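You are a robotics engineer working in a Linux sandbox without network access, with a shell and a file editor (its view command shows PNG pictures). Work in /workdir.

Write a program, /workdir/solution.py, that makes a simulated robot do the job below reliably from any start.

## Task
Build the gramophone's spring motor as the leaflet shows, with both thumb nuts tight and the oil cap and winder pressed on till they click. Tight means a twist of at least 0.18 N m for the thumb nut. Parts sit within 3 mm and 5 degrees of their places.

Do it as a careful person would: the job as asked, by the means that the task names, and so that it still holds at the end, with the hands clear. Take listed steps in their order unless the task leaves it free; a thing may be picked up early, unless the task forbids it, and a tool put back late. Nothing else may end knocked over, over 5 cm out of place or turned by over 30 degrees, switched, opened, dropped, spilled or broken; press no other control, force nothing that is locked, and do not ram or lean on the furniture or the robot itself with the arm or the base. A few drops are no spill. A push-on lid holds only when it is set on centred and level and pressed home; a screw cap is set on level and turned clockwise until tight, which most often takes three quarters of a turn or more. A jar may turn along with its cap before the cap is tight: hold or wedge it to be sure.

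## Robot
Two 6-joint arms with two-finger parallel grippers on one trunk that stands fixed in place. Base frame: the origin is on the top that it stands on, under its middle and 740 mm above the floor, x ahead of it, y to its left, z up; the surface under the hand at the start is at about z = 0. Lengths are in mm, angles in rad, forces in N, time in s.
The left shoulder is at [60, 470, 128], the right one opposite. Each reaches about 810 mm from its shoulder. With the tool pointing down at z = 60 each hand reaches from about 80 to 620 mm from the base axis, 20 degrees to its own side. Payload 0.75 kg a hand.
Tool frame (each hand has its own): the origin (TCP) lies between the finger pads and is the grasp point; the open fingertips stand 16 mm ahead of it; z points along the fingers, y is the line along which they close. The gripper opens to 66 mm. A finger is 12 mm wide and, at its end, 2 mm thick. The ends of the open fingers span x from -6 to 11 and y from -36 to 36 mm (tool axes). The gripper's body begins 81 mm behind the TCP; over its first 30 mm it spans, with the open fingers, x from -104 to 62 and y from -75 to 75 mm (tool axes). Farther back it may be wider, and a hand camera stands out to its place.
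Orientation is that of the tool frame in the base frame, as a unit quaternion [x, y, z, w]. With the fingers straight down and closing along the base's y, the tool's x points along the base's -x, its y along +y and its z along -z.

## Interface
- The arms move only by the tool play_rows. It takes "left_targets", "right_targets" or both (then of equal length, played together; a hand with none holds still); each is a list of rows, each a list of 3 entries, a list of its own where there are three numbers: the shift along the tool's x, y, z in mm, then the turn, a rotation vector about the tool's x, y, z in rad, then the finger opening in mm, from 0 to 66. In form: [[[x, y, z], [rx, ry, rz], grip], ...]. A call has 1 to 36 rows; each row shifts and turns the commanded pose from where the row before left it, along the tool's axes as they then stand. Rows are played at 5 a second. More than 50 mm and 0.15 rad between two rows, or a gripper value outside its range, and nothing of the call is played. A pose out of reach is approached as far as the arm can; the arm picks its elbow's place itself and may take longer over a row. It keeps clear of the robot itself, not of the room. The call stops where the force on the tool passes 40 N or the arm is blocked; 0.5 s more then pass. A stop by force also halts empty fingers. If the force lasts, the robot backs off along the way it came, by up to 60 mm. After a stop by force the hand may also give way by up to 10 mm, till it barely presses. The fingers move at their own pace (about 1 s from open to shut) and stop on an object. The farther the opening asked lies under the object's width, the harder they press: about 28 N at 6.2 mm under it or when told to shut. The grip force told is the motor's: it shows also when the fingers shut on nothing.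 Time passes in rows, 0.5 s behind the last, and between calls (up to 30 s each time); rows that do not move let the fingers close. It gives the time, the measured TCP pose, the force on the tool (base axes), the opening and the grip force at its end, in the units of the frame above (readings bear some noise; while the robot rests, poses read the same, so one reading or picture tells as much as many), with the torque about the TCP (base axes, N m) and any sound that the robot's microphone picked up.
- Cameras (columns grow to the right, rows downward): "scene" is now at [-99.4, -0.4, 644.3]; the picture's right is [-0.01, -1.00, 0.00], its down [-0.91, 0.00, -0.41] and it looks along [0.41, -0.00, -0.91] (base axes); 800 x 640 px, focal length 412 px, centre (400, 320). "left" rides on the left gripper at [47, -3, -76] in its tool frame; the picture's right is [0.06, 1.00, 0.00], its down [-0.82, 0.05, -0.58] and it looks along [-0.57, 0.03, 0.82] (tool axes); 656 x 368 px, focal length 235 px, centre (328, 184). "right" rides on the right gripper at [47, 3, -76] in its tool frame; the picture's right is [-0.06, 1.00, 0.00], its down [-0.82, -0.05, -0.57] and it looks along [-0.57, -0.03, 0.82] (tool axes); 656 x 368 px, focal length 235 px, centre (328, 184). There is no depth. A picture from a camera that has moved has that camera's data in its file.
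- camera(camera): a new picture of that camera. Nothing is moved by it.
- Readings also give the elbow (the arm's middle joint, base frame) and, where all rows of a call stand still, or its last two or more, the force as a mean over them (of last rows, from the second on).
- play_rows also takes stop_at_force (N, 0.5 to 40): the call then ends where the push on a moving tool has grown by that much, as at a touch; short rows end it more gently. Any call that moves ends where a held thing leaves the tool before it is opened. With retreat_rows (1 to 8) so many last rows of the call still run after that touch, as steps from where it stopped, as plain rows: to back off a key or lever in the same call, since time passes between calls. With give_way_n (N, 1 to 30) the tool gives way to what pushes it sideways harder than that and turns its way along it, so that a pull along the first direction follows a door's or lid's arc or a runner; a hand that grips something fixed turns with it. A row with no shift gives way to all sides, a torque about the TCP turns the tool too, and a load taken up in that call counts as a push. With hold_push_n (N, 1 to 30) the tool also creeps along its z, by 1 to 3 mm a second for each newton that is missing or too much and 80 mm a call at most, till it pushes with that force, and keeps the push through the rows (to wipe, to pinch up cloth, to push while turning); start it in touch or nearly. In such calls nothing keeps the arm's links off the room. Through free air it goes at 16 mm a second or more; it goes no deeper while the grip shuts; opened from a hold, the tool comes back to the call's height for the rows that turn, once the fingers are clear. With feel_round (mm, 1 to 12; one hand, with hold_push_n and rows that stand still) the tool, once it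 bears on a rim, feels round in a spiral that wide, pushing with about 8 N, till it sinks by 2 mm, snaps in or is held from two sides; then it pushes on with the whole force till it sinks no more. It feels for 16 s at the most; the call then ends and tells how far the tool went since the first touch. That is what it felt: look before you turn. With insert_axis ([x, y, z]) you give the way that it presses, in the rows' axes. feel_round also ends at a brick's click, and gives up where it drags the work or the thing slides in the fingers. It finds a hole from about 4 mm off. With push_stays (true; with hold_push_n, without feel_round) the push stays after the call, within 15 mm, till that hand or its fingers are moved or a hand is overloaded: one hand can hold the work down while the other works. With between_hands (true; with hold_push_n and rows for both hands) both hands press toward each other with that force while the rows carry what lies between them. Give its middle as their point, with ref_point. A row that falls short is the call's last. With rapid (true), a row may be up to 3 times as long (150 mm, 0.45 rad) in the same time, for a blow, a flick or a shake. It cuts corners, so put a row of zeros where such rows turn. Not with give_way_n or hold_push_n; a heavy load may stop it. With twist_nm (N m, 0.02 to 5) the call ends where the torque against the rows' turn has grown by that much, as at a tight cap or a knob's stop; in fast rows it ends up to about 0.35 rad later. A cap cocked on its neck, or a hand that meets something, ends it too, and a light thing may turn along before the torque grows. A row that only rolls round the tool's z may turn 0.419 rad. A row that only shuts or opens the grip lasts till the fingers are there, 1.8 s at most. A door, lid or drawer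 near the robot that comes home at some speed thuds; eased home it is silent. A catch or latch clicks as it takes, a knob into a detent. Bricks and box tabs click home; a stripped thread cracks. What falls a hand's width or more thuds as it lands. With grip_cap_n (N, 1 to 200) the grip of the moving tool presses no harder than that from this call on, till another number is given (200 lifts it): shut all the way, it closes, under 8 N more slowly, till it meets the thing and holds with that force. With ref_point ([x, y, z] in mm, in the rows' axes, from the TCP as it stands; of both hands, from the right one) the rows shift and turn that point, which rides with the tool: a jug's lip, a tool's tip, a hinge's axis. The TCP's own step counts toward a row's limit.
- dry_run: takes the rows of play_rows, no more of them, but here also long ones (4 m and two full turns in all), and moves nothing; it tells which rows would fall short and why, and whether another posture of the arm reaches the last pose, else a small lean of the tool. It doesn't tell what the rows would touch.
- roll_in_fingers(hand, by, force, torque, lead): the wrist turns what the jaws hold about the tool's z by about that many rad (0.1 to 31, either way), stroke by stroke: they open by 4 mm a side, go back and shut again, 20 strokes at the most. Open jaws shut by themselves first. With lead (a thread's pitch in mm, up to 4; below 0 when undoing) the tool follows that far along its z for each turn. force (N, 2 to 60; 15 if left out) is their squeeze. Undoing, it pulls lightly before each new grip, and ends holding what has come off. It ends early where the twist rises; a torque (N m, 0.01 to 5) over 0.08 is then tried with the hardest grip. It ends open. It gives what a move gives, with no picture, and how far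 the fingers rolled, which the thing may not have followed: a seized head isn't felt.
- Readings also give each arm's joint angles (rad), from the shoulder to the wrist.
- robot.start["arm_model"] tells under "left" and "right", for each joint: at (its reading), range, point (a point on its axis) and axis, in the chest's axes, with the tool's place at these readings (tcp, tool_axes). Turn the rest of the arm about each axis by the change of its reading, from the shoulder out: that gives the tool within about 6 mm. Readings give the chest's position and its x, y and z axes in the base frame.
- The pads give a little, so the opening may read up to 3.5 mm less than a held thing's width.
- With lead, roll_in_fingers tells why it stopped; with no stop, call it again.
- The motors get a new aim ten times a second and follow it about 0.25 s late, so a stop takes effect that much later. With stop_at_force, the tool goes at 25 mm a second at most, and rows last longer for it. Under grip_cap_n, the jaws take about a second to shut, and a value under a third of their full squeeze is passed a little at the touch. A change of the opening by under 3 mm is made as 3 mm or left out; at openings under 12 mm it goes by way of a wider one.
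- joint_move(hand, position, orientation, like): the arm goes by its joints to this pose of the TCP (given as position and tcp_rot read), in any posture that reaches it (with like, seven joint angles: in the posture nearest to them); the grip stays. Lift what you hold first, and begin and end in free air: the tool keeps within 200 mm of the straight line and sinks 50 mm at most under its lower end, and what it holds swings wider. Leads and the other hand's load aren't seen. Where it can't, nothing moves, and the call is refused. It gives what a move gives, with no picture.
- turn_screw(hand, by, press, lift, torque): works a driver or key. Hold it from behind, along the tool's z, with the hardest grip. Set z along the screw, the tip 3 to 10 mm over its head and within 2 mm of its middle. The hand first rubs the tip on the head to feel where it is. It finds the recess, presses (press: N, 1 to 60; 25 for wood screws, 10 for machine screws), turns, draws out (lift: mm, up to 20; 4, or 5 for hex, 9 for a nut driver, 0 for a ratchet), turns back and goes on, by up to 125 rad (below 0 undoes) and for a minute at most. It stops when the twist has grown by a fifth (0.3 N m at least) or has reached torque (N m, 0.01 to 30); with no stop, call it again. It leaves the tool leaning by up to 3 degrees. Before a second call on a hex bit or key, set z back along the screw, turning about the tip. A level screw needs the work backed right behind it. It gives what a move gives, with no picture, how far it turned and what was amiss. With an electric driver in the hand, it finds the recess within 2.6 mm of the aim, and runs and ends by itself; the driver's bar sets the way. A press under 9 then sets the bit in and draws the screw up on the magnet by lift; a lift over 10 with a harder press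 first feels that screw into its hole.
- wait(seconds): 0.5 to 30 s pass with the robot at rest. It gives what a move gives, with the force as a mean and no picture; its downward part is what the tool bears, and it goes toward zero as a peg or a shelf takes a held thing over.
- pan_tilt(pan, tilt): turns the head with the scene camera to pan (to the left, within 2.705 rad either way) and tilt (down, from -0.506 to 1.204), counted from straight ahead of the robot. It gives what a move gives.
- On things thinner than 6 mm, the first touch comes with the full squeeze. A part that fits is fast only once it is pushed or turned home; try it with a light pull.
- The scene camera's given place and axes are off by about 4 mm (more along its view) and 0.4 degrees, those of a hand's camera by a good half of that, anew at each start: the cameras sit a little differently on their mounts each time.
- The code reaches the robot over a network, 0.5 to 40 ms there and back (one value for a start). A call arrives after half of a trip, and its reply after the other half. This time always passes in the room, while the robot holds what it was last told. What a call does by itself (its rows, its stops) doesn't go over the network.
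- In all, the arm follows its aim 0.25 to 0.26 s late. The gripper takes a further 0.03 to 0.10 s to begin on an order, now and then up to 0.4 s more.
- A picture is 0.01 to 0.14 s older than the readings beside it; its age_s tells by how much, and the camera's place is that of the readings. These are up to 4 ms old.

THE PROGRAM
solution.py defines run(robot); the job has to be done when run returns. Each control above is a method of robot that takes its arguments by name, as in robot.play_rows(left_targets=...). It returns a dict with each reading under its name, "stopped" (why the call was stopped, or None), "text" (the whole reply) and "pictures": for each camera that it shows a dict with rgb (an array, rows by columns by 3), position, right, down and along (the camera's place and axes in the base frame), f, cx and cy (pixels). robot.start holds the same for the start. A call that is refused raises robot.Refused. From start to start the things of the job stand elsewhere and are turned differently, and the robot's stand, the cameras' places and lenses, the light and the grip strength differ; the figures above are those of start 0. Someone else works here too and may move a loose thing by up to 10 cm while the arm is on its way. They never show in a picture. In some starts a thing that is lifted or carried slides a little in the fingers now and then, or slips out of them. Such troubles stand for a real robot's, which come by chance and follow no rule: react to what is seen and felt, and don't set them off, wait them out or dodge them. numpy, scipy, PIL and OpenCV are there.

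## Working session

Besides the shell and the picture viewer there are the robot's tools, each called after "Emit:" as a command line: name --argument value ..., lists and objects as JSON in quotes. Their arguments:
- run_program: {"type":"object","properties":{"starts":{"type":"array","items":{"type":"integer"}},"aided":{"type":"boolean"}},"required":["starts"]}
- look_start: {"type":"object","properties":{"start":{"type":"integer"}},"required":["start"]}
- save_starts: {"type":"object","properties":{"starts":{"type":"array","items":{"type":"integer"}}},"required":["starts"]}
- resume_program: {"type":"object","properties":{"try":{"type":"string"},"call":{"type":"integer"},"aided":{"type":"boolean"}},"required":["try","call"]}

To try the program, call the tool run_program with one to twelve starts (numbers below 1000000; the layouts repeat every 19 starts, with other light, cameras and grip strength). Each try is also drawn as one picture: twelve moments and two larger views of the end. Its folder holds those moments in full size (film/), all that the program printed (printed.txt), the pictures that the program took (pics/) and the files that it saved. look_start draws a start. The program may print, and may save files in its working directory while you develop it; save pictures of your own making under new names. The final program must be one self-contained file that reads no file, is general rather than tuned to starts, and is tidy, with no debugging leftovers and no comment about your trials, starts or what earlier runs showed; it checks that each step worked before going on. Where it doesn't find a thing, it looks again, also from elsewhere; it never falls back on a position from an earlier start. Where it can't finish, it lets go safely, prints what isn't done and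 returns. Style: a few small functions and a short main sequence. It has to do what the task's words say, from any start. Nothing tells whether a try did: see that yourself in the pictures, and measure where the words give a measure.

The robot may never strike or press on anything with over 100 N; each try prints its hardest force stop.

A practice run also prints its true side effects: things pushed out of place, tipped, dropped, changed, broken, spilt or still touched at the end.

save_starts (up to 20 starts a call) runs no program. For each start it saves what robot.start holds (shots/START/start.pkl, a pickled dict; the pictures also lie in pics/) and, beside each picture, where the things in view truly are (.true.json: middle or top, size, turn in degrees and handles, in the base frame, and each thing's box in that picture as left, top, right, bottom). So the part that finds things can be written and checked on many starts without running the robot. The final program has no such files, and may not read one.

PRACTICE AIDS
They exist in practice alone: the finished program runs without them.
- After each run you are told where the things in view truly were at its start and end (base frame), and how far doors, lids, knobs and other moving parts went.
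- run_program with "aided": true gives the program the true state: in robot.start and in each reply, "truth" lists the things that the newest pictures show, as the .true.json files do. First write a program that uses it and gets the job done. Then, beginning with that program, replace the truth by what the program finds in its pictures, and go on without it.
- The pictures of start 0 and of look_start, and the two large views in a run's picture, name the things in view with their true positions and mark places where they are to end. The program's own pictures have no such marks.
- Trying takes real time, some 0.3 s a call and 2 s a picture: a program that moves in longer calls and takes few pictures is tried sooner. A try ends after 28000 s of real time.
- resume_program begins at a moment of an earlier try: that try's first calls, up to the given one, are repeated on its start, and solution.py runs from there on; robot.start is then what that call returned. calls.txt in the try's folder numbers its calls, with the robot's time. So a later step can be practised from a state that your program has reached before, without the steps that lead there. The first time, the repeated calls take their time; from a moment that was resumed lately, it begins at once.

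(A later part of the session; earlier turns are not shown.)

```bash
cd /workdir; sed -n 400,800p job.py
```

```text
    bench.rise(arm, 30)


def present(bench, giver):
    """Holds a part that was taken lying upright before the other hand."""
    place = np.array([230, -giver.sign * 110, 220])
    for skew in giver.sign * np.array([0.35, -0.35, 0, 0.7, -0.7]):
        tool = pose(place, Z * (heading(place - giver.shoulder) + skew - heading(giver.hold[2, :2]))) @ inv(giver.hold)
        if bench.go(giver, tool, tool @ pose(-Z * 60)):
            giver.settle(tool, lateral=5, vertical=5)
            giver.sync()
            return check_hold(giver)
    raise Setback("the hands can't meet")


def hand_over(bench, giver, takers):
    """Has the other hand take a part that was taken lying from above. Gives that hand's arm."""
    taker = bench.other(giver)
    bench.park(taker)
    present(bench, giver)
    fingers = np.vstack([hand_points(giver.opening) + shift for shift in (0, 2 * X, 3 * Z)])
    thing = Thing(giver.held, giver.pose @ giver.hold, 1)
    _, tool = reach_for(bench, thing, [taker], takers, others=apply(giver.pose, fingers))
    giver.sync()
    check_hold(giver)
    note('giver', (giver.pose @ giver.hold)[:3, 3] - thing.pose[:3, 3])  #dev
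    seen = sight(taker, thing._replace(pose=giver.pose @ giver.hold), 15)
    close_on(taker, seen, following(tool, thing, seen))
    giver.read(taker.reply); note('giver', (giver.pose @ giver.hold)[:3, 3] - thing.pose[:3, 3], true_hold(taker))  #dev
    giver.held = None
    giver.set_grip(giver.opening + 20)
    giver.move(giver.pose @ pose(-Z * 60), step=15)
    bench.park(giver)
    check_hold(taker)
    return taker


def resting_places(bench, arm, takers, avoid):
    """Poses in which the held part can be set down on the table for one of the takers, the best first."""
    maps, hand = bench.obstacles(), hand_points(min(66, arm.opening + 16))
    free = cv2.distanceTransform(np.uint8(maps[0] < 0), cv2.DIST_L2, 5) * CELL
    spots = [spot for spot in GRID[::5, ::5].reshape(-1, 3) if 100 < spot[0] < 350 and abs(spot[1]) < 300
             and norm(spot - avoid) > 80 and any(within_reach(taker, hand_down(spot, 0)) for taker in takers)]
    spots.sort(key=lambda spot: (norm(spot - bench.bed[:3, 3]) + abs(spot[1])) / 15 - min(free[cells(spot)], 45))
    for spot in spots:
        for turn in (0, 0.5, -0.5, 1, -1, 1.3, -1.3, 1.57, -1.57, 1.9, -1.9, 2.3, -2.3):
            T = pose(spot, Z * (heading(spot - arm.shoulder) + turn - yaw_of(arm.rest @ inv(arm.hold)))) @ arm.rest
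            tool = T @ inv(arm.hold)
            if within_reach(arm, tool) and clearance(maps, apply(T, skin(arm.held))) > 3 and clearance(maps, apply(tool, hand)) > 2:
                later = ranked_grasps(Thing(arm.held, T, 1), takers, takers, maps)
                if later and (later[0][1][2, 2] < -0.99 or not upright(T)):
                    yield T


def set_aside(bench, arm, takers, avoid=np.zeros(3)):
    """Sets the held part down on the table, where one of the takers can get it."""
    for T in resting_places(bench, arm, takers, avoid):
        thing, tool = Thing(arm.held, T, 1), T @ inv(arm.hold)
        if bench.go(arm, moved(tool, Z * 25), tool):
            note('set aside', arm.held, T[:3, 3])  #dev
            check_hold(arm)
            arm.settle(moved(tool, Z * 12), lateral=4, vertical=4)
            arm.move(moved(tool, -Z * 5), step=4)
            note('   down', (arm.pose @ arm.hold)[:3, 3], arm.force)  #dev
            arm.sync()
            bench.forget(thing)
            bench.loose.append(thing)
            return let_go(bench, arm)
    raise Setback(f"there is no room to set the {arm.held} down")


def empty_hands(bench):
    """Brings both hands up, with nothing left in them."""
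    for arm in sorted(bench.arms, key=holds):
        arm.sync()
        if holds(arm):
            bench.rise(arm, 30)
            set_aside(bench, arm, bench.arms)
        else:
            arm.held = None
            arm.set_grip(max(arm.grip, arm.opening + 12))
            bench.rise(arm, 30 * (arm.pose[2, 3] < TRAVEL_HEIGHT - 10 or holds(bench.other(arm))))
        bench.park(arm)


# ---------------------------------------------------------------- mounting

def true_hold(arm):  #dev
    m = middle(arm.held, arm.pose @ arm.hold)  #dev
    ts = [t for t in PICS[-1]['truth'] or [] if t['name'] == arm.held]  #dev
    return min([(np.round(t['centre'] - m).tolist(), t['tilt']) for t in ts], key=lambda e: norm(e[0]), default=None)  #dev
def where(tag, arm, post):  #dev
    note(tag, gap(post, arm.pose @ arm.hold) * [1, 1, 1, 57, 57, 57], 'F', arm.force, arm.opening)  #dev
def over(arm, post, z):
    """The tool's pose that has the held part on the axis of a post, with its underside at height z."""
    return moved(post, Z * z) @ inv(arm.hold)


def height_of(arm):
    return (arm.pose @ arm.hold)[2, 3]


def go_over(bench, arm, step):
    """Brings the hand over a step's post, fingers across the row. Gives the pose of the post's foot."""
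    yaws = [np.pi / 2] if step.name == "motor bridge" else [np.pi / 2, -np.pi / 2]
    for post in sorted((bench.seat(step, yaw, 0) for yaw in yaws), key=lambda post: -arm.sign * over(arm, post, 0)[1, 0]):
        if bench.go(arm, over(arm, post, POSTS[step.post, 2] + 14), over(arm, post, step.seat)):
            return post
    raise Setback("there is no way to the post")


def sight_post(bench, view, step, post):
    """The pose of a post's foot as a hand's camera has it."""
    bed, found = bench.fit_bed(view, [4, 4, 3, 0.01, 0.01, 0.02])
    shift = apply(bed, POSTS[step.post]) - apply(bench.bed, POSTS[step.post])
    note('bed', found, shift, np.degrees(gap(bench.bed, bed)[5]))  #dev
    if found < 0.5:
        raise Setback("the motor bed isn't where it was seen")
    return moved(post, shift * [1, 1, 0], Z * gap(bench.bed, bed)[5])


def line_up(bench, arm, step):
    """Carries the held part over its post and sights both. Gives the pose of the post's foot."""
    post = go_over(bench, arm, step)
    check_hold(arm)
    view = arm.look()
    score, T = relocate(view, step.name, arm.pose @ arm.hold, 8)
    note('in hand', score, twist_of(inv(arm.pose) @ T @ inv(arm.hold)) * [1, 1, 1, 57, 57, 57], true_hold(arm))  #dev
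    if step.name == "motor bridge" and score > 0.3:
        arm.hold = inv(arm.pose) @ T
    view.hide(silhouette(view, apply(T, CLOUDS[step.name]))[:, 0])
    return sight_post(bench, view, step, post)


def revisit(bench, arm, step):
    """Brings an empty hand back over a step's post. Gives the pose of the post's foot."""
    arm.hold = inv(hand_down(Z * TOP_GRIPS[step.name][0], 0) @ pose(-PAD))
    arm.grip = opening_for(step.name, np.eye(4))
    post = go_over(bench, arm, step)
    return sight_post(bench, arm.look(), step, post)


def feel_way(arm):
    arm.push(4, 0.4, feel_round=5)
    arm.sync()
    check_hold(arm)


def thread(arm, post, top):
    """Gets the post's tip into the held part's hole."""
    for _ in range(2):
        arm.move(over(arm, post, top + 4), step=5)
        arm.settle(over(arm, post, top + 4), arm.hold[:3, 3])
        where('near', arm, post)  #dev
        arm.sink(height_of(arm) - top + 9)
        where('sunk', arm, post)  #dev
        if height_of(arm) > top - 5:
            feel_way(arm)
            where('felt', arm, post)  #dev
        if height_of(arm) < top - 3:
            return
    raise Setback(f"the {arm.held} doesn't go onto its post")


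def lower(arm, post, seat):
    """Lowers the held part along its post in stages, feeling for the way where it is held up."""
    for _ in range(6):
        goal = max(height_of(arm) - 25, seat - 3)
        arm.move(over(arm, post, goal), step=8)
        where('lowered', arm, post)  #dev
        if height_of(arm) > goal + 7:
            arm.sync()
            feel_way(arm)
        elif goal < seat:
            break
    arm.sync()


def press(bench, arm, forces):
    """Presses down harder and harder until something snaps."""
    for force in forces:
        if not bench.snapped():
            arm.push(force, 2.4)
    arm.sync()


def put_on(bench, arm, step):
    """Puts the held part on its post and lets go of it. Gives the pose of the post's foot."""
    post = line_up(bench, arm, step)
    thread(arm, post, POSTS[step.post, 2])
    try:
        if step.name != "thumb nut":
            lower(arm, post, step.seat)
        if step.name in PRESS_POINTS:
            press(bench, arm, (14, 22, 30))
    finally:
        let_go(bench, arm)
    return post


def on_post(arm, step, post):
    """Whether the hand's camera shows a step's part on its post."""
    seat = moved(post, Z * step.seat)
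    score, T = relocate(arm.look(), step.name, seat, 5)
    note('mounted', step.name, score, gap(seat, T)[:2], [(t['centre'], t['tilt']) for t in PICS[-1]['truth'] or [] if t['name'] == step.name and norm(t['centre'] - seat[:3, 3]) < 60])  #dev
    return score > (0.22 if step.seat < 60 else 0.34)


def regrip(arm, post, height, force):
    """Winds the open hand back and takes the nut anew, with the wrist's axis on the post and the fingertips at a height."""
    width = TOP_GRIPS["thumb nut"][1]
    arm.set_grip(width + 9)
    arm.roll(arm.sign * arm.aim[5] - STROKE / 2)
    tool = hand_down(apply(post, Z * (height + 16)), yaw_of(arm.pose))
    if arm.pose[2, 3] > tool[2, 3] + 10:
        arm.move(moved(tool, Z * 22))
        arm.settle(moved(tool, Z * 22), PAD * Z, lateral=1.5, vertical=4)
        arm.move(tool, step=8)
    arm.settle(tool, PAD * Z, lateral=0.8, vertical=2)
    arm.set_grip(0, force)
    if abs(arm.opening - width + 1) > 2.5:
        raise Setback("the fingers didn't get the thumb nut")


def tighten(arm, post, seat):
    """Runs a nut down its thread with a light grip, then draws it tight in small steps with a firm one."""
    for stroke in range(14):
        regrip(arm, post, seat + max(3, 5 - stroke), 12)
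        if arm.roll(STROKE, twist_nm=0.08):
            regrip(arm, post, seat + 3, 200)
            for _ in range(14):
                arm.roll(0.06)
                tw = arm.twist(); note('   twist', stroke, tw, arm.opening, gap(post, arm.pose)[:3])  #dev
                if tw > NUT_TORQUE:
                    return
    raise Setback("it doesn't get tight")


def press_with_tips(bench, arm, step, post):
    """Presses a part home with the tips of the shut fingers."""
    tip = hand_down(apply(post, Z * (step.seat + PRESS_POINTS[step.name])), yaw_of(arm.pose)) @ pose([-4, 0, -16])
    arm.set_grip(0)
    arm.move(moved(tip, Z * 14), step=10)
    arm.settle(moved(tip, Z * 8), PAD)
    press(bench, arm, (5, 20, 32))
    if not bench.snapped():
        raise Setback("it doesn't click")


def make_fast(bench, arm, step, post):
    """Tightens a nut, or presses on what hasn't clicked yet."""
    if step.name == "thumb nut":
        tighten(arm, post, step.seat)
        let_go(bench, arm)
    elif step.name in PRESS_POINTS and not bench.snapped():
        press_with_tips(bench, arm, step, post)
        bench.rise(arm, 30)


# ---------------------------------------------------------------- the job

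def calibrate(bench):
    """Calibrates both arms and their cameras by looking at the bed from many sides."""
    calibration = Calibration(bench.arms, bench.bed)
    for arm in bench.arms:
        nearer = 0.6 * max(0, -arm.sign * bench.bed[1, 3])
        for x, y, z, yaw, pitch in BED_VIEWS:
            place = bench.bed[:3, 3] + [x, arm.sign * (y + nearer), z]
            if bench.go(arm, hand_down(place, arm.sign * yaw) @ pose(turn=-Y * pitch)):
                calibration.add(arm)
                bench.rise(arm)
        bench.park(arm)
    calibration.polish()
    calibration.polish()
    note('calib', [calibration.count(a) for a in bench.arms], np.std(calibration.misses(calibration.x)), twist_of(calibration.bed) * [1, 1, 1, 57, 57, 57])  #dev
    if min(calibration.count(arm) for arm in bench.arms) < 4:
        raise Setback("the hands' cameras can't make out the motor bed")
    return calibration.bed


def prepare(bench):
    """Finds the bed, and calibrates both arms and all three cameras by it."""
    for arm in bench.arms:
        arm.sync()
        bench.park(arm)
        arm.find_fingers()
    view = bench.overview()
    for arm in bench.arms:
        arm.elbow_room = table_edge(view, arm.sign) - abs(arm.shoulder[1]) - 55
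    bench.bed = find_bed(view)[1]
    seen, _ = bench.fit_bed(view, [5, 5, 2, 0.002, 0.002, 0.01])
    bench.bed = calibrate(bench)
    bench.scene_camera = bench.bed @ inv(seen) @ view.camera
    bench.feet = [foot + gap(seen, bench.bed)[:3] * [1, 1, 0] for foot in bench.feet]
    note('scene', gap(seen, bench.bed) * [1, 1, 1, 57, 57, 57])  #dev


def peer_at(bench, spot):
    """Has the nearer hand's camera take stock of the parts around a spot on the table."""
    for arm in sorted(bench.arms, key=lambda arm: norm(spot - arm.shoulder)):
        for yaw in heading(spot - arm.shoulder) + np.array([0, 0.8, -0.8, 1.6, -1.6]):
            tool = hand_down(spot + Z * 170, yaw) @ pose(turn=Y * 0.25)
            if bench.go(arm, moved(tool, pose(turn=Z * yaw)[:3, 0] * -40)):
                view = arm.look()
                view.maps = evidence(view)
                found = [ranked for ranked in bench.spot_parts(view) if ranked[0].score > 0.42]
                note('peer', spot, [(r[0].name, r[0].pose[:3, 3].round(), round(r[0].score, 2)) for r in found], [t['centre'] for t in PICS[-1]['truth'] or [] if t['name'] == STEPS[len(bench.mounted)].name])  #dev
                bench.close_ups = found + bench.close_ups
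                bench.glimpses = [t for t in find_bridge(view, bench.fixed, bench.levels) if t.score > 0.45]
                bench.park(arm)
                return [thing.name for thing in [ranked[0] for ranked in found] + bench.glimpses]
    return []


def find(bench, step):
    """The loose part for a step; None if it is hidden. What the scene camera doesn't show, the hands' cameras search for."""
    def candidates():
        bench.survey()
        return [thing for thing in bench.loose if thing.name == step.name and thing.score > 0.33]

    things = candidates()
    if not things:
        doubtful = [thing.pose[:3, 3] * [1, 1, 0] for thing in bench.unknown + bench.loose if 0.25 < thing.score < 0.5]
        any(step.name in peer_at(bench, spot) for spot in doubtful[:3] + list(SEARCH_SPOTS))
        things = candidates()
    return max(things, key=lambda t: t.pose[1, 3] * np.sign(POSTS[step.post, 1]) + 2000 * min(t.score, 0.5), default=None)


def move_away(bench, things):
    """Sets the first of the things that a hand can get at down elsewhere."""
    for thing in things:
        try:
            arm = pick_up(bench, thing, bench.arms, [])
        except NoRoom:
            continue
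        bench.shifted.append(thing.name)
        return set_aside(bench, arm, bench.arms, avoid=thing.pose[:3, 3])
    bench.close_ups, bench.shifted = [], []
    raise Setback("it can't be seen or got at")


def fetch(bench, step, failed):
    """Gets a step's part into a hand that can mount it and gives that arm; None if this took it only a stage further."""
    thing, takers = find(bench, step), bench.arms_for(step)
    others = [other for other in bench.loose if other is not thing and other.name in SMALL_PARTS and other.score > 0.33]
    if thing is None:
        others = [other for other in others if other.name not in bench.shifted]
        return move_away(bench, sorted(others, key=lambda other: -np.prod(np.ptp(CLOUDS[other.name], axis=0))))
    try:
        arm = pick_up(bench, thing, takers, failed)
    except NoRoom:
        note('NO ROOM', thing.name, thing.pose[:3, 3], thing.score)  #dev
        if thing.score < 0.5 and thing.name in SMALL_PARTS and not bench.seen_close(thing):
            bench.rule_out(thing)
            peer_at(bench, thing.pose[:3, 3] * [1, 1, 0])
            return None
        return move_away(bench, sorted((o for o in others if distance(o, thing) < 130), key=lambda o: distance(o, thing)))
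    if not upright(arm.rest):
        arm = hand_over(bench, arm, takers)
    if arm in takers and arm.hold[2, 2] < -0.99:
        return arm
    return set_aside(bench, arm, takers)


def carry_out(bench, step):
    """Fetches a step's part, mounts it and makes it fast. After a setback it takes stock and goes on from there."""
    failed, mounter, trouble = [], None, None
    for arm in bench.arms:
        arm.sounds = ""
    for _ in range(14):
        try:
            if trouble:
                empty_hands(bench)
            if mounter:
                bench.survey()
                post = revisit(bench, mounter, step)
            else:
                mounter = fetch(bench, step, failed)
                if not mounter:
                    continue
                post = put_on(bench, mounter, step)
            if not on_post(mounter, step, post):
                mounter = None
                raise Setback("it isn't on its post")
            make_fast(bench, mounter, step, post)
            bench.mounted.append(Thing(step.name, moved(post, Z * step.seat), 1))
            return
        except Setback as setback:
            note('SETBACK', setback); print('SETBACK', step.name, str(setback)[:70])  #dev
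            trouble = setback
    raise Setback(f"{step.name} on post {step.post + 1}: {trouble or 'it never got into the right hand'}")
```

```bash
cd /workdir; cat parts.py; cat solution.py; cat rep.py lg.sh pv.py
```

```text
from core import *

# ---------------------------------------------------------------- the parts
# A shape is a list of convex pieces, each a material and a cloud of points.

def ring(radius, z):
    return circle([0, 0, z], radius, 0)[:, :3]


def drum(material, radius, bottom, top, top_radius=None):
    return material, np.vstack([ring(radius, bottom), ring(top_radius or radius, top)])


def block(material, half_x, half_y, bottom, top):
    return material, np.vstack([corners(-half_x, half_x, -half_y, half_y, z) for z in (bottom, top)])


def face(material, radius, z):
    return material, ring(radius, z)


def bore(height, radius=3.4):
    return [face("hole", radius, -0.01), face("hole", radius, height + 0.02)]


def placed(piece, position, turn=(0, 0, 0)):
    return piece[0], apply(pose(position, turn), piece[1])


def ball(position, radius):
    return "steel", position + radius * np.vstack([ring(np.cos(a), np.sin(a)) for a in np.linspace(-1.3, 1.3, 7)])


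POSTS = np.array([[0, 90.5, 90], [0, 45.3, 85], [0, 9, 68], [0, -23.3, 95], [0, -53.5, 79], [0, -90.5, 90]])

SHAPES = {
    "fibre wheel": [drum("mirror", 5.5, 0, 5), drum("red", 22, 5, 11), drum("mirror", 5.5, 11, 25),
                    drum("mirror", 8.6, 25, 38), face("steel", 8.4, 38.01), *bore(38, 3.1)],
    "spring barrel": [drum("dark", 23.7, 0, 19), drum("brass", 27, 19, 25), *bore(25, 3.1)],
    "ratchet": [drum("dark", 10.5, 0, 15), face("dark", 10.4, 15.01), *bore(15, 3.1)],
    "brass wheel": [drum("mirror", 6, 0, 17), drum("mirror", 8.6, 17, 27), drum("brass", 22, 27, 32),
                    drum("brass", 7.5, 32, 40.5), *bore(40.5)],
    "governor": [drum("mirror", 6.7, 0, 13), drum("mirror", 4.8, 13, 31), drum("brass", 8.5, 31, 40.5), *bore(40.5),
                 *[ball([11.5 * np.cos(a), 11.5 * np.sin(a), 22], 4.5) for a in np.radians([90, 210, 330])]],
    "pillar": [drum("mirror", 9, 0, 42), face("steel", 8.8, 42.01), *bore(42)],
    "rubber cushion": [drum("red", 10, 0, 9), *bore(9)],
    "thumb nut": [drum("brass", 13, 0, 13), *bore(13, 3.1)],
    "turntable hub": [drum("mirror", 15, 0, 9), drum("steel", 15, 9, 11.5, 7.5), drum("mirror", 7.5, 11.5, 17, 6.5), *bore(17)],
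    "oil cap": [drum("cream", 8, 0, 14), drum("white", 8, 14, 17, 5.5), face("hole", 3.1, -0.01)],
    "winder": [drum("brass", 9, 0, 18), face("hole", 3.2, -0.01), block("brass", 13, 2.2, 18.3, 33.5),
               *[placed(drum("brass", 10.2, -2.2, 2.2), [x, 0, 28.8], X * np.pi / 2) for x in (-13.2, 13.2)]],
    "motor bridge": [block("green", 105, 14, 0, 9), *[placed(face("hole", 3.7, 9.02), [y, 0, 0]) for y in POSTS[:, 1]]],
    "motor bed": [block("dark", 55, 115, 8, PLATE_TOP), ("brass", LABEL)],
}
CLOUDS = {name: np.vstack([points for _, points in shape]) for name, shape in SHAPES.items()}
HEIGHTS = {name: points[:, 2].max() for name, points in CLOUDS.items()}
SMALL_PARTS = [name for name, points in CLOUDS.items() if np.ptp(points) < 100]
Thing = namedtuple("Thing", "name pose score")

# How each part may lie when it doesn't stand: the tilt of its axis in degrees.
TILTS = {"governor": [90], "brass wheel": [61], "winder": [108], "pillar": [90]}


# The headings to try for standing parts that aren't round.
UPRIGHT_YAWS = {"governor": (0, 0.7, 1.4), "winder": np.arange(0, 3, 0.52), "motor bed": (-0.3, 0, 0.3)}


def upright(T):
    return T[2, 2] > 0.95


def middle(name, T):
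    return apply(T, Z * HEIGHTS[name] / 2)


def resting(name, spot, tilt, yaw):
    """The pose of a part that rests on the table or a ledge with its middle over a spot."""
    T = pose(turn=Z * yaw) @ pose(turn=X * np.radians(tilt))
    T[:3, 3] = spot - np.r_[middle(name, T)[:2], apply(T, CLOUDS[name])[:, 2].min() if tilt else 0]
    return T


# ---------------------------------------------------------------- finding parts

# How telling each material is, and the ranges of its log brightness, redness and blueness against the table top.
MATERIALS = {
    "table": (0, [[-0.5, -0.05, -0.1], [0.2, 0.05, 0.06]]),
    "wood": (0, [[-0.9, 0.09, -0.45], [0.12, 0.32, -0.08]]),
    "plate": (0, [[-9, -0.6, -0.35], [-0.5, 0.3, 9]]),
    "brass": (1, [[-2.2, -0.02, -9], [0.6, 0.28, -0.38]], [[0.05, -0.02, -9], [0.9, 0.14, -0.12]]),
    "red": (1, [[-9, 0.35, -9], [0, 9, 9]]),
    "green": (1, [[-9, -9, -9], [0, -0.25, 9]]),
    "dark": (1, [[-9, -0.4, -0.2], [-0.9, 0.2, 9]]),
    "hole": (0.7, [[-9, -9, -9], [-1.1, 9, 9]]),
    "steel": (1, [[-1.7, -0.3, 0.08], [9, 0.15, 9]]),
    "mirror": (0.5, [[-1.8, -0.2, -0.5], [-0.33, 0.5, 9]], [[-1.8, -0.2, 0.1], [9, 0.1, 9]]),
    "paper": (1, [[-0.7, -0.2, 0.03], [9, 0.05, 9]]),
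    "white": (1, [[0.13, -0.08, -0.02], [9, 0.04, 0.11]]),
    "cream": (0.5, [[-0.5, -0.1, 0.03], [0.4, 0.04, 0.13]]),
}


def ground(view, pixels, z=0):
    """Where the rays of pixels meet the level z."""
    rays = np.concatenate([(pixels - view.centre) / view.f, np.ones_like(pixels[..., :1])], -1) @ view.camera[:3, :3].T
    return view.camera[:3, 3] + rays * (z - view.camera[2, 3]) / np.minimum(rays[..., 2:], -1e-3)


def edge_field(layers):
    """Cosine and sine of twice the edges' angle, and the edges' strength."""
    gx, gy = (np.array([cv2.Sobel(layer, -1, *d, scale=1 / 8) for layer in layers]) for d in ((1, 0), (0, 1)))
    power = (gx ** 2 + gy ** 2).sum(0) + 1e-9
    return (gx ** 2 - gy ** 2).sum(0) / power, (2 * gx * gy).sum(0) / power, np.sqrt(power)


def likeness(tones, material):
    insides = [np.minimum(tones - low, high - tones) for low, high in np.float32(MATERIALS[material][1:])]
    return np.max([np.clip(inside / np.float32([0.25, 0.05, 0.07]) + 0.5, 0, 1).prod(-1) for inside in insides], 0)


def pixel_grid(view):
    return np.indices(view.free.shape)[::-1].transpose(1, 2, 0).astype(float)


def tones_of(view):
    """Log brightness, redness and blueness of each pixel against the table top around it."""
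    tones = np.log(view.smooth + 8) @ np.float32([[1 / 3, 1, 0], [1 / 3, -1, -1], [1 / 3, 0, 1]])
    spots = ground(view, pixel_grid(view))
    samples = tones[(view.free > 0) & (abs(spots[..., 0] - 170) < 230) & (abs(spots[..., 1]) < 600)][::13]
    if len(samples) > 100:
        table = np.median(samples[samples[:, 0] >= np.median(samples[:, 0])], 0)
        for _ in range(5):
            table = np.average(samples, 0, 1e-9 + np.exp(-0.5 * (((samples - table) / [0.2, 0.05, 0.08]) ** 2).sum(1)))
        tones = tones - np.float32(table)
    tones = tones @ np.float32([[1, 0.1, -0.27], [0, 1, 0], [0, 0, 1]])
    plain = likeness(tones, "table") * view.free
    return tones - cv2.blur(tones * plain[..., None], (61, 61)) / (cv2.blur(plain, (61, 61))[..., None] + 0.05)


def evidence(view):
    """For each pixel: how much it looks like each material, how unlike the table, and the edge through it."""
    tones = tones_of(view)
    maps = {material: likeness(tones, material) * view.free for material in MATERIALS}
    cosine, sine, strength = edge_field(np.log(view.smooth + 8).transpose(2, 0, 1))
    weight = strength / (strength + 0.08) * view.free
    unshadowed = tones - np.clip(tones, np.float32([-0.7, 0, -0.04]), np.float32([0.1, 0.03, 0]))
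    odd = np.minimum(norm(unshadowed / np.float32([0.4, 0.22, 0.13]), axis=-1), 1) * view.free
    return dict(maps, cosine=cosine * weight, sine=sine * weight, odd=odd)


def draw(view, shape, T, margin, fine=3):
    """How much of each pixel of a window every piece covers, and the window's corner."""
    pixels = [view.pixels(apply(T, points)) for _, points in shape]
    corner = np.floor(np.vstack(pixels).min(0)).astype(int) - margin
    size = np.minimum(np.ceil(np.vstack(pixels).max(0)).astype(int) + margin + 1 - corner, 700)
    level = apply(inv(T), view.camera[:3, 3])[2]
    labels = np.zeros(size[::-1] * fine, np.uint8)
    for i in np.argsort([-abs(points[:, 2].mean() - level) for _, points in shape]):
        hull = cv2.convexHull(np.int32(((pixels[i] - corner + 0.5) * fine - 0.5) * 8))
        cv2.fillConvexPoly(labels, hull, int(i) + 1, shift=3)
    return [cv2.resize(np.float32(labels == i), size, interpolation=cv2.INTER_AREA) for i in range(len(shape) + 1)], corner


def window(image, corner, size):
    return cv2.warpAffine(image, np.float32([[1, 0, -corner[0]], [0, 1, -corner[1]]]), tuple(size), flags=cv2.INTER_NEAREST)


def templates(view, name, T, scale):
    """What a part at pose T adds to each map of evidence, and the corner of the window for it."""
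    band = int(np.ceil(1 + 2.5 * scale))
    layers, corner = draw(view, SHAPES[name], T, band + 1)
    edged = layers[:-3] if name == "winder" else layers  # the three pieces of its wings are one seamless plate
    cosine, sine, strength = edge_field([cv2.GaussianBlur(layer, (0, 0), 0.7) for layer in edged])
    out, total = {}, 1e-9
    for material in {m for m, _ in SHAPES[name]}:
        inside = sum(layer for layer, (m, _) in zip(layers[1:], SHAPES[name]) if m == material)
        around = cv2.dilate(inside, cv2.getStructuringElement(cv2.MORPH_ELLIPSE, (2 * band + 1,) * 2)) - inside
        weight = MATERIALS[material][0] * inside.sum() ** 0.4
        out[material] = weight * (inside / (inside.sum() + 1e-6) - around / (around.sum() + 1e-6))
        total += weight
    out = {material: 0.5 * template / total for material, template in out.items()}
    strength *= 0.7 / strength.sum()
    return dict(out, cosine=cosine * strength, sine=sine * strength), corner


def match(view, name, T, reach):
    """Shifts a part level, by up to reach mm, to where it best explains the picture. Gives its score and pose."""
    if view.maps is None:
        view.maps = evidence(view)
    centre = middle(name, T)
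    depth = apply(inv(view.camera), centre)[2]
    if depth < 40 or norm(view.pixels(centre) - view.centre) > 500:
        return 0.0, T
    expected, corner = templates(view, name, T, view.f / depth)
    r = int(np.ceil(reach * view.f / depth))
    scores = sum(cv2.matchTemplate(window(view.maps[key], corner - r, np.array(template.shape[::-1]) + 2 * r),
                                   np.float32(template), cv2.TM_CCORR) for key, template in expected.items())
    _, score, _, peak = cv2.minMaxLoc(cv2.resize(scores, None, fx=5, fy=5, interpolation=cv2.INTER_CUBIC))
    return score, moved(T, ground(view, view.pixels(centre) + (np.array(peak) - 2) / 5 - r, centre[2]) - centre)


def turned(name, T, angle):
    centre = pose(middle(name, T))
    return centre @ pose(turn=Z * angle) @ inv(centre) @ T


def best(matches):
    return max(matches, key=lambda m: m[0])


def refine(view, name, T):
    """A finer match that also turns the part about the upright, where that makes a difference."""
    score, T = match(view, name, T, 3)
    if name in UPRIGHT_YAWS or name == "motor bridge" or not upright(T):
        for angle in 0.2 / 2 ** (np.arange(4) if name in SMALL_PARTS else np.arange(1, 7)):
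            score, T = best([(score, T)] + [match(view, name, turned(name, T, a), 2) for a in (angle, -angle)])
    return score, T


def refine_widely(view, name, T):
    """As refine, but a lying winder, whose three lobes look much alike, is tried all three ways round."""
    turns = (0, 2.09, -2.09) if name == "winder" and not upright(T) else (0,)
    return best(refine(view, name, match(view, name, turned(name, T, a), 6)[1] if a else T) for a in turns)


def bridge_outline(eye):
    return np.vstack([line(a, b, 0, 4.0) for a, b in sides(corners(-105, 105, -14, 14, 9))]
                     + [circle([y, 0, 9], 3.7, 0) for y in POSTS[:, 1]])


def relocate(view, name, T, reach):
    """The score and pose of a part that a close picture shows within reach of pose T."""
    if name != "motor bridge":
        return refine(view, name, match(view, name, T, reach)[1])
    start = slide(view, T, bridge_outline, 2 * reach)
    T, _, found = fit(view, T, bridge_outline, [reach, reach, 2, 0.005, 0.02, 0.05], start=start)
    return 2 * found - 1.2, T


def locate(view, name, pixel, reach, level=0, tilt=0, yaws=None):
    """The best score and pose that a part gets near a pixel, resting on a level with a given tilt."""
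    rise = Z * middle(name, resting(name, np.zeros(3), tilt, 0))[2]
    spot = ground(view, pixel, level + rise[2]) - rise
    yaws = yaws or (np.arange(0, 6.2, 0.52) if tilt else UPRIGHT_YAWS.get(name, [0]))
    return best(match(view, name, resting(name, spot, tilt, yaw), reach) for yaw in yaws)


def silhouette(view, points):
    return cv2.convexHull(np.int32(np.clip(view.pixels(points), -3000, 3000).round()))


def find_bed(view):
    """The score and pose of the motor bed, sought widely before the robot."""
    T = locate(view, "motor bed", view.pixels(200 * X), 200)[1]
    return refine(view, "motor bed", match(view, "motor bed", T, 15)[1])
import sys,os,pickle,time,traceback; sys.path.insert(0,'/workdir')
from job import *
np.set_printoptions(precision=1, suppress=True, linewidth=200)
class Proxy:
    def __init__(s,r,n=0): s.r,s.n,s.start,s.Refused=r,n,r.start,r.Refused
    def __getattr__(s,k):
        def f(**a):
            s.n+=1;return getattr(s.r,k)(**a)
        return f
def attach(b,r):
    b.robot=r
    for a in b.arms: a.robot=r
def run(robot):
    r=Proxy(robot)
    if robot.start['t']>1:
        path=open('/workdir/resume.txt').read().strip();b=pickle.load(open('/workdir/'+path,'rb'));r.n=int(path.split('_')[-1][:-4]);attach(b,r)
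    else: b=Bench(r)
    try:
        if b.bed is None: prepare(b)
        for step in STEPS[len(b.mounted):]:
            attach(b,None)
            for a in b.arms: a.reply=None
            pickle.dump(b,open(f'state{len(b.mounted)}_{r.n}.pkl','wb'));attach(b,r)
            note('=====',step.name,step.post,r.n);carry_out(b,step)
        for a in b.arms: b.park(a)
    except Exception: print(traceback.format_exc()[-250:]);note(traceback.format_exc())
    finally:
        pickle.dump(dict(pics=PICS),open('log.pkl','wb'));open('log.txt','w').write('\n'.join(LOG))
import sys,re,glob
for run in sorted(glob.glob(f'runs/{sys.argv[1]}_*')):
    L=[re.sub(' +',' ',l) for l in open(run+'/log.txt').read().split('\n')]
    out=[];step=''
    tw=[];odd=[];off=[0,0,0]
    for i,l in enumerate(L):
        if l.startswith('====='): step=l[6:].rsplit(' ',1)[0]
        if l.startswith(' twist') and not L[i+1].startswith(' twist'): tw.append('/'.join(l.split()[1:3]))
        if l.startswith('calib'): out.append('calib '+l.split('] ')[1].split()[0]); bx,by=map(float,l.split('[')[2].split()[:2]); off=[bx-200,by-round(by/50)*50,0]
        if l.startswith('HEARD'): out.append(l[6:]+':'+step[:6])
        if l.startswith('in hand'):
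            m=re.search(r'\(\[(.*)\], (\d+)\)',l)
            if m:
                v=[float(x)+o for x,o in zip(m[1].split(','),off)]
                if max(map(abs,v[:2]))>3.5 or abs(v[2])>3.5 or int(m[2])>3: odd.append(f'{step}: {l}')
        if l.startswith(('SETBACK','NO ROOM','BED MOVED','sync refused','Traceback')): odd.append(f'{step} L{i}: {l[:90]}')
    print(run,'twist',tw,out,'relays',sum(l.startswith('set aside') for l in L),'peers',sum(l.startswith('peer') for l in L),'felt',sum(l.startswith('felt') for l in L),'gaveup',sum(l.startswith('settle gave') for l in L))
    for o in odd: print('    ',o)
sed -n "$2,$3p" runs/$1/log.txt | sed -e 's/  */ /g;s/np.float64//g;s/array//g' | cut -c1-${4:-150} | tr '\n' '|' | sed 's/| #/#/g' | tr '|' '\n'; echo ----
# usage: pv.py run cols idx... ; list if no idx
import sys;from show import *
P=pickle.load(open(f'runs/{sys.argv[1]}/log.pkl','rb'))['pics']
if len(sys.argv)<3:
    print(' '.join(f"{i}:{p['tag'][2:22]}|" for i,p in enumerate(P) if i>13))
else:
    full=sys.argv[2][0]=='f'
    tile([crop(P[int(i)]['rgb'],i+P[int(i)]['tag'][:40],*(((0,0,656,368),.75) if full else ())) for i in sys.argv[3:]],int(sys.argv[2].lstrip('f')))
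```

```bash
cd /workdir; cat room.py calib.py
```

```text
from parts import *

# ---------------------------------------------------------------- the table top

CELL = 3.0
GRID = np.stack(np.meshgrid(np.arange(-150, 760, CELL), np.arange(-660, 660, CELL), [0], indexing="ij"), -1)[:, :, 0]
TABLE = (abs(GRID[..., 0] - 250) < 300) & (abs(GRID[..., 1]) < 520)
BOARD_TOP, REST_TOP = 12, 22


def cells(points):
    """The indices of the points' cells in a map of the table."""
    at = np.clip(np.int32((points[..., :2] - GRID[0, 0, :2]) / CELL + 0.5), 0, np.array(GRID.shape[:2]) - 1)
    return at[..., 0], at[..., 1]


def disc(radius):
    return cv2.getStructuringElement(cv2.MORPH_ELLIPSE, (2 * int(radius) + 1,) * 2)


def outline_on_grid(points):
    return cv2.convexHull(np.stack(cells(points)[::-1], -1))


def footprint(points):
    return cv2.fillConvexPoly(np.zeros(GRID.shape[:2], np.uint8), outline_on_grid(points), 1) > 0


def from_above(view, image, z=0):
    return view.sample(np.float32(image), view.pixels(GRID + Z * z))


def patches(mask, least_area):
    """The patches of a map once its gaps are closed and its thin streaks gone, the largest first."""
    mask = cv2.morphologyEx(cv2.morphologyEx(np.uint8(mask), cv2.MORPH_CLOSE, disc(2)), cv2.MORPH_OPEN, disc(2))
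    _, labels, stats, _ = cv2.connectedComponentsWithStats(mask)
    areas = stats[1:, cv2.CC_STAT_AREA] * CELL ** 2
    return [labels == i + 1 for i in np.argsort(-areas) if areas[i] > least_area]


def robot_feet(arms):
    pole = np.vstack([ring(33, 0), ring(33, 120), ring(30, 300) - 90 * X])
    return [drum("dark", 48, 0, 50)[1], pole] + [
        drum("dark", radius, 0, top)[1] + arm.shoulder * [1, 1, 0] for arm in arms for radius, top in ((106, 22), (70, 120))]


def height_map(solids):
    heights = np.zeros(GRID.shape[:2], np.float32)
    for solid in sorted(solids, key=lambda points: points[:, 2].max()):
        cv2.fillConvexPoly(heights, outline_on_grid(solid), float(solid[:, 2].max()))
    return heights


def find_leaflet(view):
    """The score and pose of the leaflet's bottom edge: a long straight line with paper behind it and none before."""
    paper = view.maps["paper"] + view.maps["steel"] - view.maps["dark"]
    found = []
    for yaw in np.arange(-0.35, 0.36, 0.015):
        points = apply(pose(turn=Z * yaw), GRID[GRID[:, 0, 0] > 280])
        strips = cv2.blur(view.sample(np.clip(paper, 0, 2), view.pixels(points)), (int(420 / CELL), 1))
        rise = cv2.filter2D(strips, -1, np.r_[[-1 / 14] * 7, [1 / 14] * 7], borderType=cv2.BORDER_REPLICATE)
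        _, score, _, (column, row) = cv2.minMaxLoc(rise[:90])
        found.append((score, pose(points[row, column], Z * yaw)))
    return best(found)


def fixtures(feet, leaflet):
    """Heights of the robot's own feet and of the leaflet, which leans back."""
    behind, aside, _ = np.moveaxis(apply(inv(leaflet), GRID) + 6 * X, -1, 0)
    return np.maximum(np.minimum(height_map(feet), 120), np.float32(np.clip(2.1 * behind, 0, 270) * (abs(aside) < 220)))


def table_edge(view, side):
    """How far out the table top reaches on one side; a wall may stand there."""
    ys = np.arange(500, 800, CELL)
    points = np.stack(np.meshgrid(np.arange(120, 560, 10), side * ys, [0]), -1)[:, :, 0]
    is_table = np.percentile(view.sample(view.maps["table"], view.pixels(points)), 85, axis=1) > 0.4
    return max(550, ys[np.cumsum(is_table - 0.5).argmax()])


def ledges(view, fixed, bed):
    """The level at which a part would stand on each cell: on the table, on wood or on the bed."""
    wood, green = (from_above(view, view.maps[material], BOARD_TOP) > 0.4 for material in ("wood", "green"))
    levels = np.zeros(GRID.shape[:2], np.float32)
    plate = footprint(apply(bed, CLOUDS["motor bed"]))
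    for patch in patches((wood | green) & TABLE & (fixed == 0) & ~plate, 3000):
        if (patch & wood).sum() * CELL ** 2 > 1200:
            levels[footprint(cv2.boxPoints(cv2.minAreaRect(np.float32(GRID[patch][:, :2]))))] = BOARD_TOP
    levels[plate] = PLATE_TOP
    return levels


def bed_solids(bed):
    return [apply(bed, LABEL)] + [apply(bed, drum("mirror", 3, PLATE_TOP - top, 0)[1] + [x, y, top]) for x, y, top in POSTS]


def find_bridge(view, fixed, levels):
    """The bridge, from the long green patch that it makes."""
    found = []
    for patch in patches((from_above(view, view.maps["green"], 27) > 0.4) & TABLE & (fixed == 0), 2500)[:2]:
        centre = GRID[patch].mean(0) + 27 * Z
        yaw = heading(np.linalg.svd(GRID[patch] - centre + 27 * Z, full_matrices=False)[2][0])
        level = {0: 0, BOARD_TOP: REST_TOP}.get(np.median(levels[patch]), PLATE_TOP)
        for turn in (yaw, yaw + np.pi):
            T = locate(view, "motor bridge", view.pixels(centre), 25, level, yaws=[turn])[1]
            found.append(refine(view, "motor bridge", T))
    return [Thing("motor bridge", T, score) for score, T in sorted(found, key=lambda f: -f[0])[:1]]


def level_at(view, levels, spot):
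    """The level on which a part at a spot stands; that is the board's only if wood shows all round it."""
    around = view.pixels(ring(28, BOARD_TOP) + spot * [1, 1, 0])[None]
    wood, table = (view.sample(np.float32(view.maps[material]), around).sum() for material in ("wood", "table"))
    level = levels[cells(spot)]
    return 0 if level == BOARD_TOP and wood < 1.5 * table else level


def identify(view, pixel, reach, levels, names, doubt=0.1):
    """Each of the named parts as it would best explain the picture near a pixel, the best first."""
    def rated(name, score, T):
        level = apply(T, CLOUDS[name])[:, 2].min()
        afloat = abs(level_at(view, levels, middle(name, T)) - level) > 2
        return Thing(name, T, score - 0.1 * afloat - doubt * sum([level > BOARD_TOP + 2, upright(T) == (name == "winder")]))

    things = []
    for level in {0, *levels[cells(ground(view, pixel, 15) + ring(25, 0))]}:
        for name in names:
            for tilt in [0] + TILTS.get(name, []):
                things.append(rated(name, *locate(view, name, pixel, reach, level, tilt)))
    things.sort(key=lambda thing: -thing.score)
    things[:4] = [rated(thing.name, *refine_widely(view, thing.name, thing.pose)) for thing in things[:4]]
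    return sorted(things, key=lambda thing: -thing.score)


def sightings(view, fixed, levels, solids, names):
    """Every spot that stands out from the table, and isn't one of the known solids, with what it could be."""
    spots, scale = ground(view, pixel_grid(view)), view.f / view.camera[2, 3]
    open_table = (TABLE & (cv2.dilate(fixed, disc(1)) == 0))[cells(spots)]
    open_table &= norm(spots - view.camera[:3, 3], axis=-1) < 2.2 * view.camera[2, 3]
    level = cv2.dilate(levels, disc(4))[cells(ground(view, pixel_grid(view), 10))]
    plain = (level == BOARD_TOP) * view.maps["wood"] + (level == PLATE_TOP) * view.maps["plate"]
    odd = np.float32(view.maps["odd"] * (1 - plain) * open_table)

    def rule_out(image, points):
        hull = silhouette(view, points)
        cv2.polylines(cv2.fillConvexPoly(image, hull, 0), [hull], True, 0, int(12 * scale) + 1)

    for solid in solids:
        rule_out(odd, solid)
    odd = cv2.morphologyEx(odd, cv2.MORPH_OPEN, disc(0.5 + 3.5 * scale))
    odd = (cv2.GaussianBlur(odd, (0, 0), 3 * scale) + 0.2 * cv2.GaussianBlur(odd, (0, 0), 12 * scale)) * (odd > 0.15)
    found = []
    for _ in range(80):
        _, peak, _, pixel = cv2.minMaxLoc(odd)
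        if peak < 0.24:
            break
        cv2.circle(odd, pixel, int(15 * scale), 0, -1)
        found.append(identify(view, np.array(pixel, float), 18, levels, names))
        if found[-1][0].score > 0.45:
            rule_out(odd, apply(found[-1][0].pose, CLOUDS[found[-1][0].name]))
    return sorted(found, key=lambda ranked: -ranked[0].score)


def distance(a, b):
    return norm((middle(a.name, a.pose) - middle(b.name, b.pose))[:2])


def share_out(found, names):
    """Gives each named part the spot that suits it best. Of two sightings of one spot, the earlier counts."""
    spots = []
    for ranked in found:
        if all(distance(ranked[0], kept[0]) > 6 + min(abs(CLOUDS[kept[0].name][:, 0]).max(), 16) for kept in spots):
            spots.append(ranked)
    choices = [[next(thing for thing in ranked if thing.name == name) for name in names] for ranked in spots]
    gains = [[thing.score - 0.5 * (ranked[0].score - thing.score) for thing in row] for ranked, row in zip(spots, choices)]
    gains = np.maximum(np.reshape(gains, (len(spots), len(names))) - 0.12, 0)
    given = {i: choices[i][j] for i, j in zip(*linear_sum_assignment(-gains)) if gains[i, j] > 0}
    return list(given.values()), [ranked[0] for i, ranked in enumerate(spots) if i not in given and ranked[0].score > 0.35]
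from core import *

# ---------------------------------------------------------------- calibration

def sight_bed(view, bed, reach):
    """The bed as one picture shows it: its pose before the camera, and how well that is known."""
    spread = np.array([30, 30, 15, 0.08, 0.08, 0.1]) * max(reach, 6) / 40
    yaws = (0, -0.06, 0.06) if reach > 20 else (0,)
    starts = [slide(view, moved(bed, turn=Z * yaw), bed_outline, reach) for yaw in yaws] if reach else [bed]
    reaches = (12, 8, 6, 4, 3, 2, 2) if reach else (4, 3, 2, 2)
    T, information, found = max((fit(view, bed, bed_outline, spread, reaches, s) for s in starts), key=lambda f: f[2])
    noise = np.diag([0.3, 0.3, 0.3, 0.002, 0.002, 0.002]) ** 2
    weight = np.linalg.cholesky(inv(inv(information + 1e-6 * np.eye(6)) + noise)).T
    return inv(view.camera) @ T, weight * (found > 0.55)


class Calibration:
    """Solves for the bed's place, the joints' zero errors and the hand cameras' mounts from pictures of the bed."""

    SPREAD = np.r_[4, 4, 0.01, np.tile([0.015, 0.015, 0.015, 0.04, 0.04, 0.05, 0.6, 0.6, 0.8, 0.004, 0.004, 0.004], 2)]

    def __init__(self, arms, bed):
        self.arms, self.guess, self.bed = arms, bed, bed
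        self.mounts = [arm.mount for arm in arms]
        self.shots, self.sights, self.x = [], [], np.zeros(len(self.SPREAD))

    def unpack(self, x):
        x = x * self.SPREAD
        errors = zip(self.arms, self.mounts, x[3:].reshape(2, -1))
        return moved(self.guess, [x[0], x[1], 0], Z * x[2]), {arm: (e[:6], mount @ twist(e[6:])) for arm, mount, e in errors}

    def misses(self, x):
        bed, errors = self.unpack(x)
        return np.concatenate([x] + [weight @ twist_of(inv(arm.chain(q + errors[arm][0])[0] @ errors[arm][1] @ seen) @ bed)
                                     for (arm, q, _), (seen, weight) in zip(self.shots, self.sights)])

    def solve(self, rounds):
        self.x = minimise(self.misses, self.x, rounds)
        self.bed, errors = self.unpack(self.x)
        for arm in self.arms:
            arm.zero, arm.mount = errors[arm]

    def count(self, arm):
        """How many of an arm's pictures showed the bed."""
        return sum(weight.any() for (other, _, _), (_, weight) in zip(self.shots, self.sights) if other is arm)

    def add(self, arm):
        view = arm.look()
        self.sights.append(sight_bed(view, self.bed, 40 if self.count(arm) < 2 else 15))
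        self.shots.append((arm, arm.q, view))
        self.solve(2)

    def polish(self):
        for arm, q, view in self.shots:
            view.camera = arm.chain(q + arm.zero)[0] @ arm.mount
        self.sights = [sight_bed(view, self.bed, 0) for _, _, view in self.shots]
        self.solve(3)
```

```bash
cd /workdir; python3 rep.py 023 | cut -c1-200
```

```text
runs/023_start42 twist ['6/0.29', '6/0.31'] ['calib 0.54', 'snap:winder', 'snap:oil ca'] relays 2 peers 0 felt 2 gaveup 2
     rubber cushion 0 L195: SETBACK the rubber cushion isn't where it was seen
     oil cap 4 L375: SETBACK the oil cap isn't where it was seen
runs/023_start44 twist ['6/0.3', '6/0.29'] ['calib 0.51', 'snap:winder', 'snap:oil ca'] relays 3 peers 0 felt 0 gaveup 0
     brass wheel 2 L89: SETBACK stopped in row 3 (left hand): the held thing left the tool; the commanded pose is 
runs/023_start45 twist ['7/0.31', '7/0.31'] ['calib 1.01', 'snap:winder', 'snap:oil ca'] relays 3 peers 0 felt 5 gaveup 2
     thumb nut 0: in hand 0.59 [ 4.1 0.1 0. 0. -0. -0. ] ([-5.0, 3.0, -4.0], 1)
runs/023_start46 twist [] ['calib 0.67'] relays 2 peers 0 felt 2 gaveup 0
     spring barrel 1 L48: SETBACK stopped in row 3 (left hand): the held thing left the tool; the commanded pose is 
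     motor bridge 3 L222: SETBACK it isn't on its post
     motor bridge 3 L224: NO ROOM motor bridge [235.7 9.3 18. ] 0.53
     motor bridge 3 L225: SETBACK it can't be seen or got at
     motor bridge 3 L227: NO ROOM motor bridge [236.9 8.7 18. ] 0.52
     motor bridge 3 L228: SETBACK it can't be seen or got at
     motor bridge 3 L230: NO ROOM motor bridge [235.5 9.6 18. ] 0.52
     motor bridge 3 L231: SETBACK it can't be seen or got at
     motor bridge 3 L233: NO ROOM motor bridge [236.2 9. 18. ] 0.52
     motor bridge 3 L234: SETBACK it can't be seen or got at
     motor bridge 3 L236: NO ROOM motor bridge [235.9 9.3 18. ] 0.53
     motor bridge 3 L237: SETBACK it can't be seen or got at
     motor bridge 3 L239: NO ROOM motor bridge [235.6 9.3 18. ] 0.52
     motor bridge 3 L240: SETBACK it can't be seen or got at
     motor bridge 3 L242: NO ROOM motor bridge [235.6 9.6 18. ] 0.52
     motor bridge 3 L243: SETBACK it can't be seen or got at
     motor bridge 3 L245: NO ROOM motor bridge [235.1 9.8 18. ] 0.52
     motor bridge 3 L246: SETBACK it can't be seen or got at
     motor bridge 3 L248: NO ROOM motor bridge [236.4 9.1 18. ] 0.53
     motor bridge 3 L249: SETBACK it can't be seen or got at
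     motor bridge 3 L251: NO ROOM motor bridge [236. 9. 18.] 0.53
     motor bridge 3 L252: SETBACK it can't be seen or got at
     motor bridge 3 L254: NO ROOM motor bridge [236.1 9.3 18. ] 0.52
     motor bridge 3 L255: SETBACK it can't be seen or got at
     motor bridge 3 L257: NO ROOM motor bridge [236.7 8.9 18. ] 0.52
     motor bridge 3 L258: SETBACK it can't be seen or got at
     motor bridge 3 L260: NO ROOM motor bridge [236.4 8.7 18. ] 0.53
     motor bridge 3 L261: SETBACK it can't be seen or got at
     motor bridge 3 L262: Traceback (most recent call last):
runs/023_start48 twist ['6/0.32', '6/0.3'] ['calib 0.56', 'snap:winder', 'snap:oil ca'] relays 2 peers 0 felt 1 gaveup 0
     spring barrel 1: in hand 0.64 [ 0.9 -0.1 0. 0. 0. 0. ] ([1.0, -1.0, -5.0], 1)
     rubber cushion 5: in hand 0.52 [ 1.4 0.5 0. -0. 0. 0. ] ([3.0, 1.0, -5.0], 0)
runs/023_start49 twist ['6/0.31', '7/0.29'] ['calib 0.87', 'snap:winder', 'snap:oil ca'] relays 4 peers 1 felt 3 gaveup 3
     governor 4 L105: SETBACK the governor isn't where it was seen
     governor 4: in hand 0.35 [-0.4 -1. -0. -0.1 -0. 21.4] ([6.0, -4.0, -2.0], 4)
     rubber cushion 0: in hand 0.54 [-0.5 0. 0. -0. -0. 0. ] ([7.0, -4.0, 1.0], 4)
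runs/023_start50 twist ['6/0.29', '6/0.31'] ['calib 0.58', 'snap:winder', 'snap:oil ca'] relays 1 peers 0 felt 1 gaveup 0
     turntable hub 3 L323: SETBACK stopped in row 3 (right hand): the held thing left the tool; the commanded pose is
runs/023_start52 twist [] ['calib 0.77'] relays 0 peers 0 felt 1 gaveup 0
     brass wheel 2 L86: SETBACK the brass wheel isn't where it was seen
     brass wheel 2 L96: SETBACK the fingers didn't get the brass wheel
     brass wheel 2 L105: SETBACK the fingers didn't get the brass wheel
     brass wheel 2 L116: SETBACK the fingers didn't get the brass wheel
     brass wheel 2 L125: SETBACK the fingers didn't get the brass wheel
     brass wheel 2 L140: SETBACK the fingers didn't get the brass wheel
     brass wheel 2 L150: SETBACK the fingers didn't get the brass wheel
     brass wheel 2 L162: SETBACK the fingers didn't get the brass wheel
     brass wheel 2 L171: SETBACK the fingers didn't get the brass wheel
     brass wheel 2 L183: SETBACK the fingers didn't get the brass wheel
     brass wheel 2 L195: SETBACK the fingers didn't get the brass wheel
     brass wheel 2 L205: SETBACK the fingers didn't get the brass wheel
     brass wheel 2 L215: SETBACK the fingers didn't get the brass wheel
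     brass wheel 2 L229: SETBACK the fingers didn't get the brass wheel
     brass wheel 2 L230: Traceback (most recent call last):
runs/023_start53 twist ['6/0.32', '6/0.31'] ['calib 0.9', 'snap:winder', 'snap:oil ca'] relays 3 peers 0 felt 2 gaveup 2
     governor 4: in hand 0.46 [-1.3 0.6 -0. 0. -0. -7.1] ([2.0, 0.0, 1.0], 1)
runs/023_start54 twist ['8/0.32', '7/0.3'] ['calib 0.69', 'snap:winder', 'snap:oil ca'] relays 2 peers 0 felt 1 gaveup 0
     ratchet 1 L65: SETBACK the ratchet isn't where it was seen
runs/023_start55 twist ['6/0.29', '7/0.31'] ['calib 0.72', 'snap:winder', 'snap:oil ca'] relays 4 peers 0 felt 3 gaveup 1
     spring barrel 1 L45: SETBACK the spring barrel isn't where it was seen
     governor 4: in hand 0.44 [ -1.8 1.3 -0. 0.2 0. -17.1] ([-6.0, -6.0, 3.0], 0)
     winder 1 L328: SETBACK the hands can't meet
     oil cap 4 L386: SETBACK the oil cap isn't where it was seen
     oil cap 4 L395: SETBACK the oil cap isn't where it was seen
runs/023_start56 twist [] ['calib 1.54'] relays 11 peers 121 felt 0 gaveup 0
     governor 4: in hand 0.25 [ 2.5 -1.3 -0. 0. 0. 0. ] ([-5.0, 5.0, 12.0], 1)
     governor 4 L121: SETBACK the governor slipped out of the fingers
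     governor 4 L127: SETBACK it isn't on its post
     governor 4 L352: SETBACK it can't be seen or got at
     governor 4 L517: Traceback (most recent call last):
```

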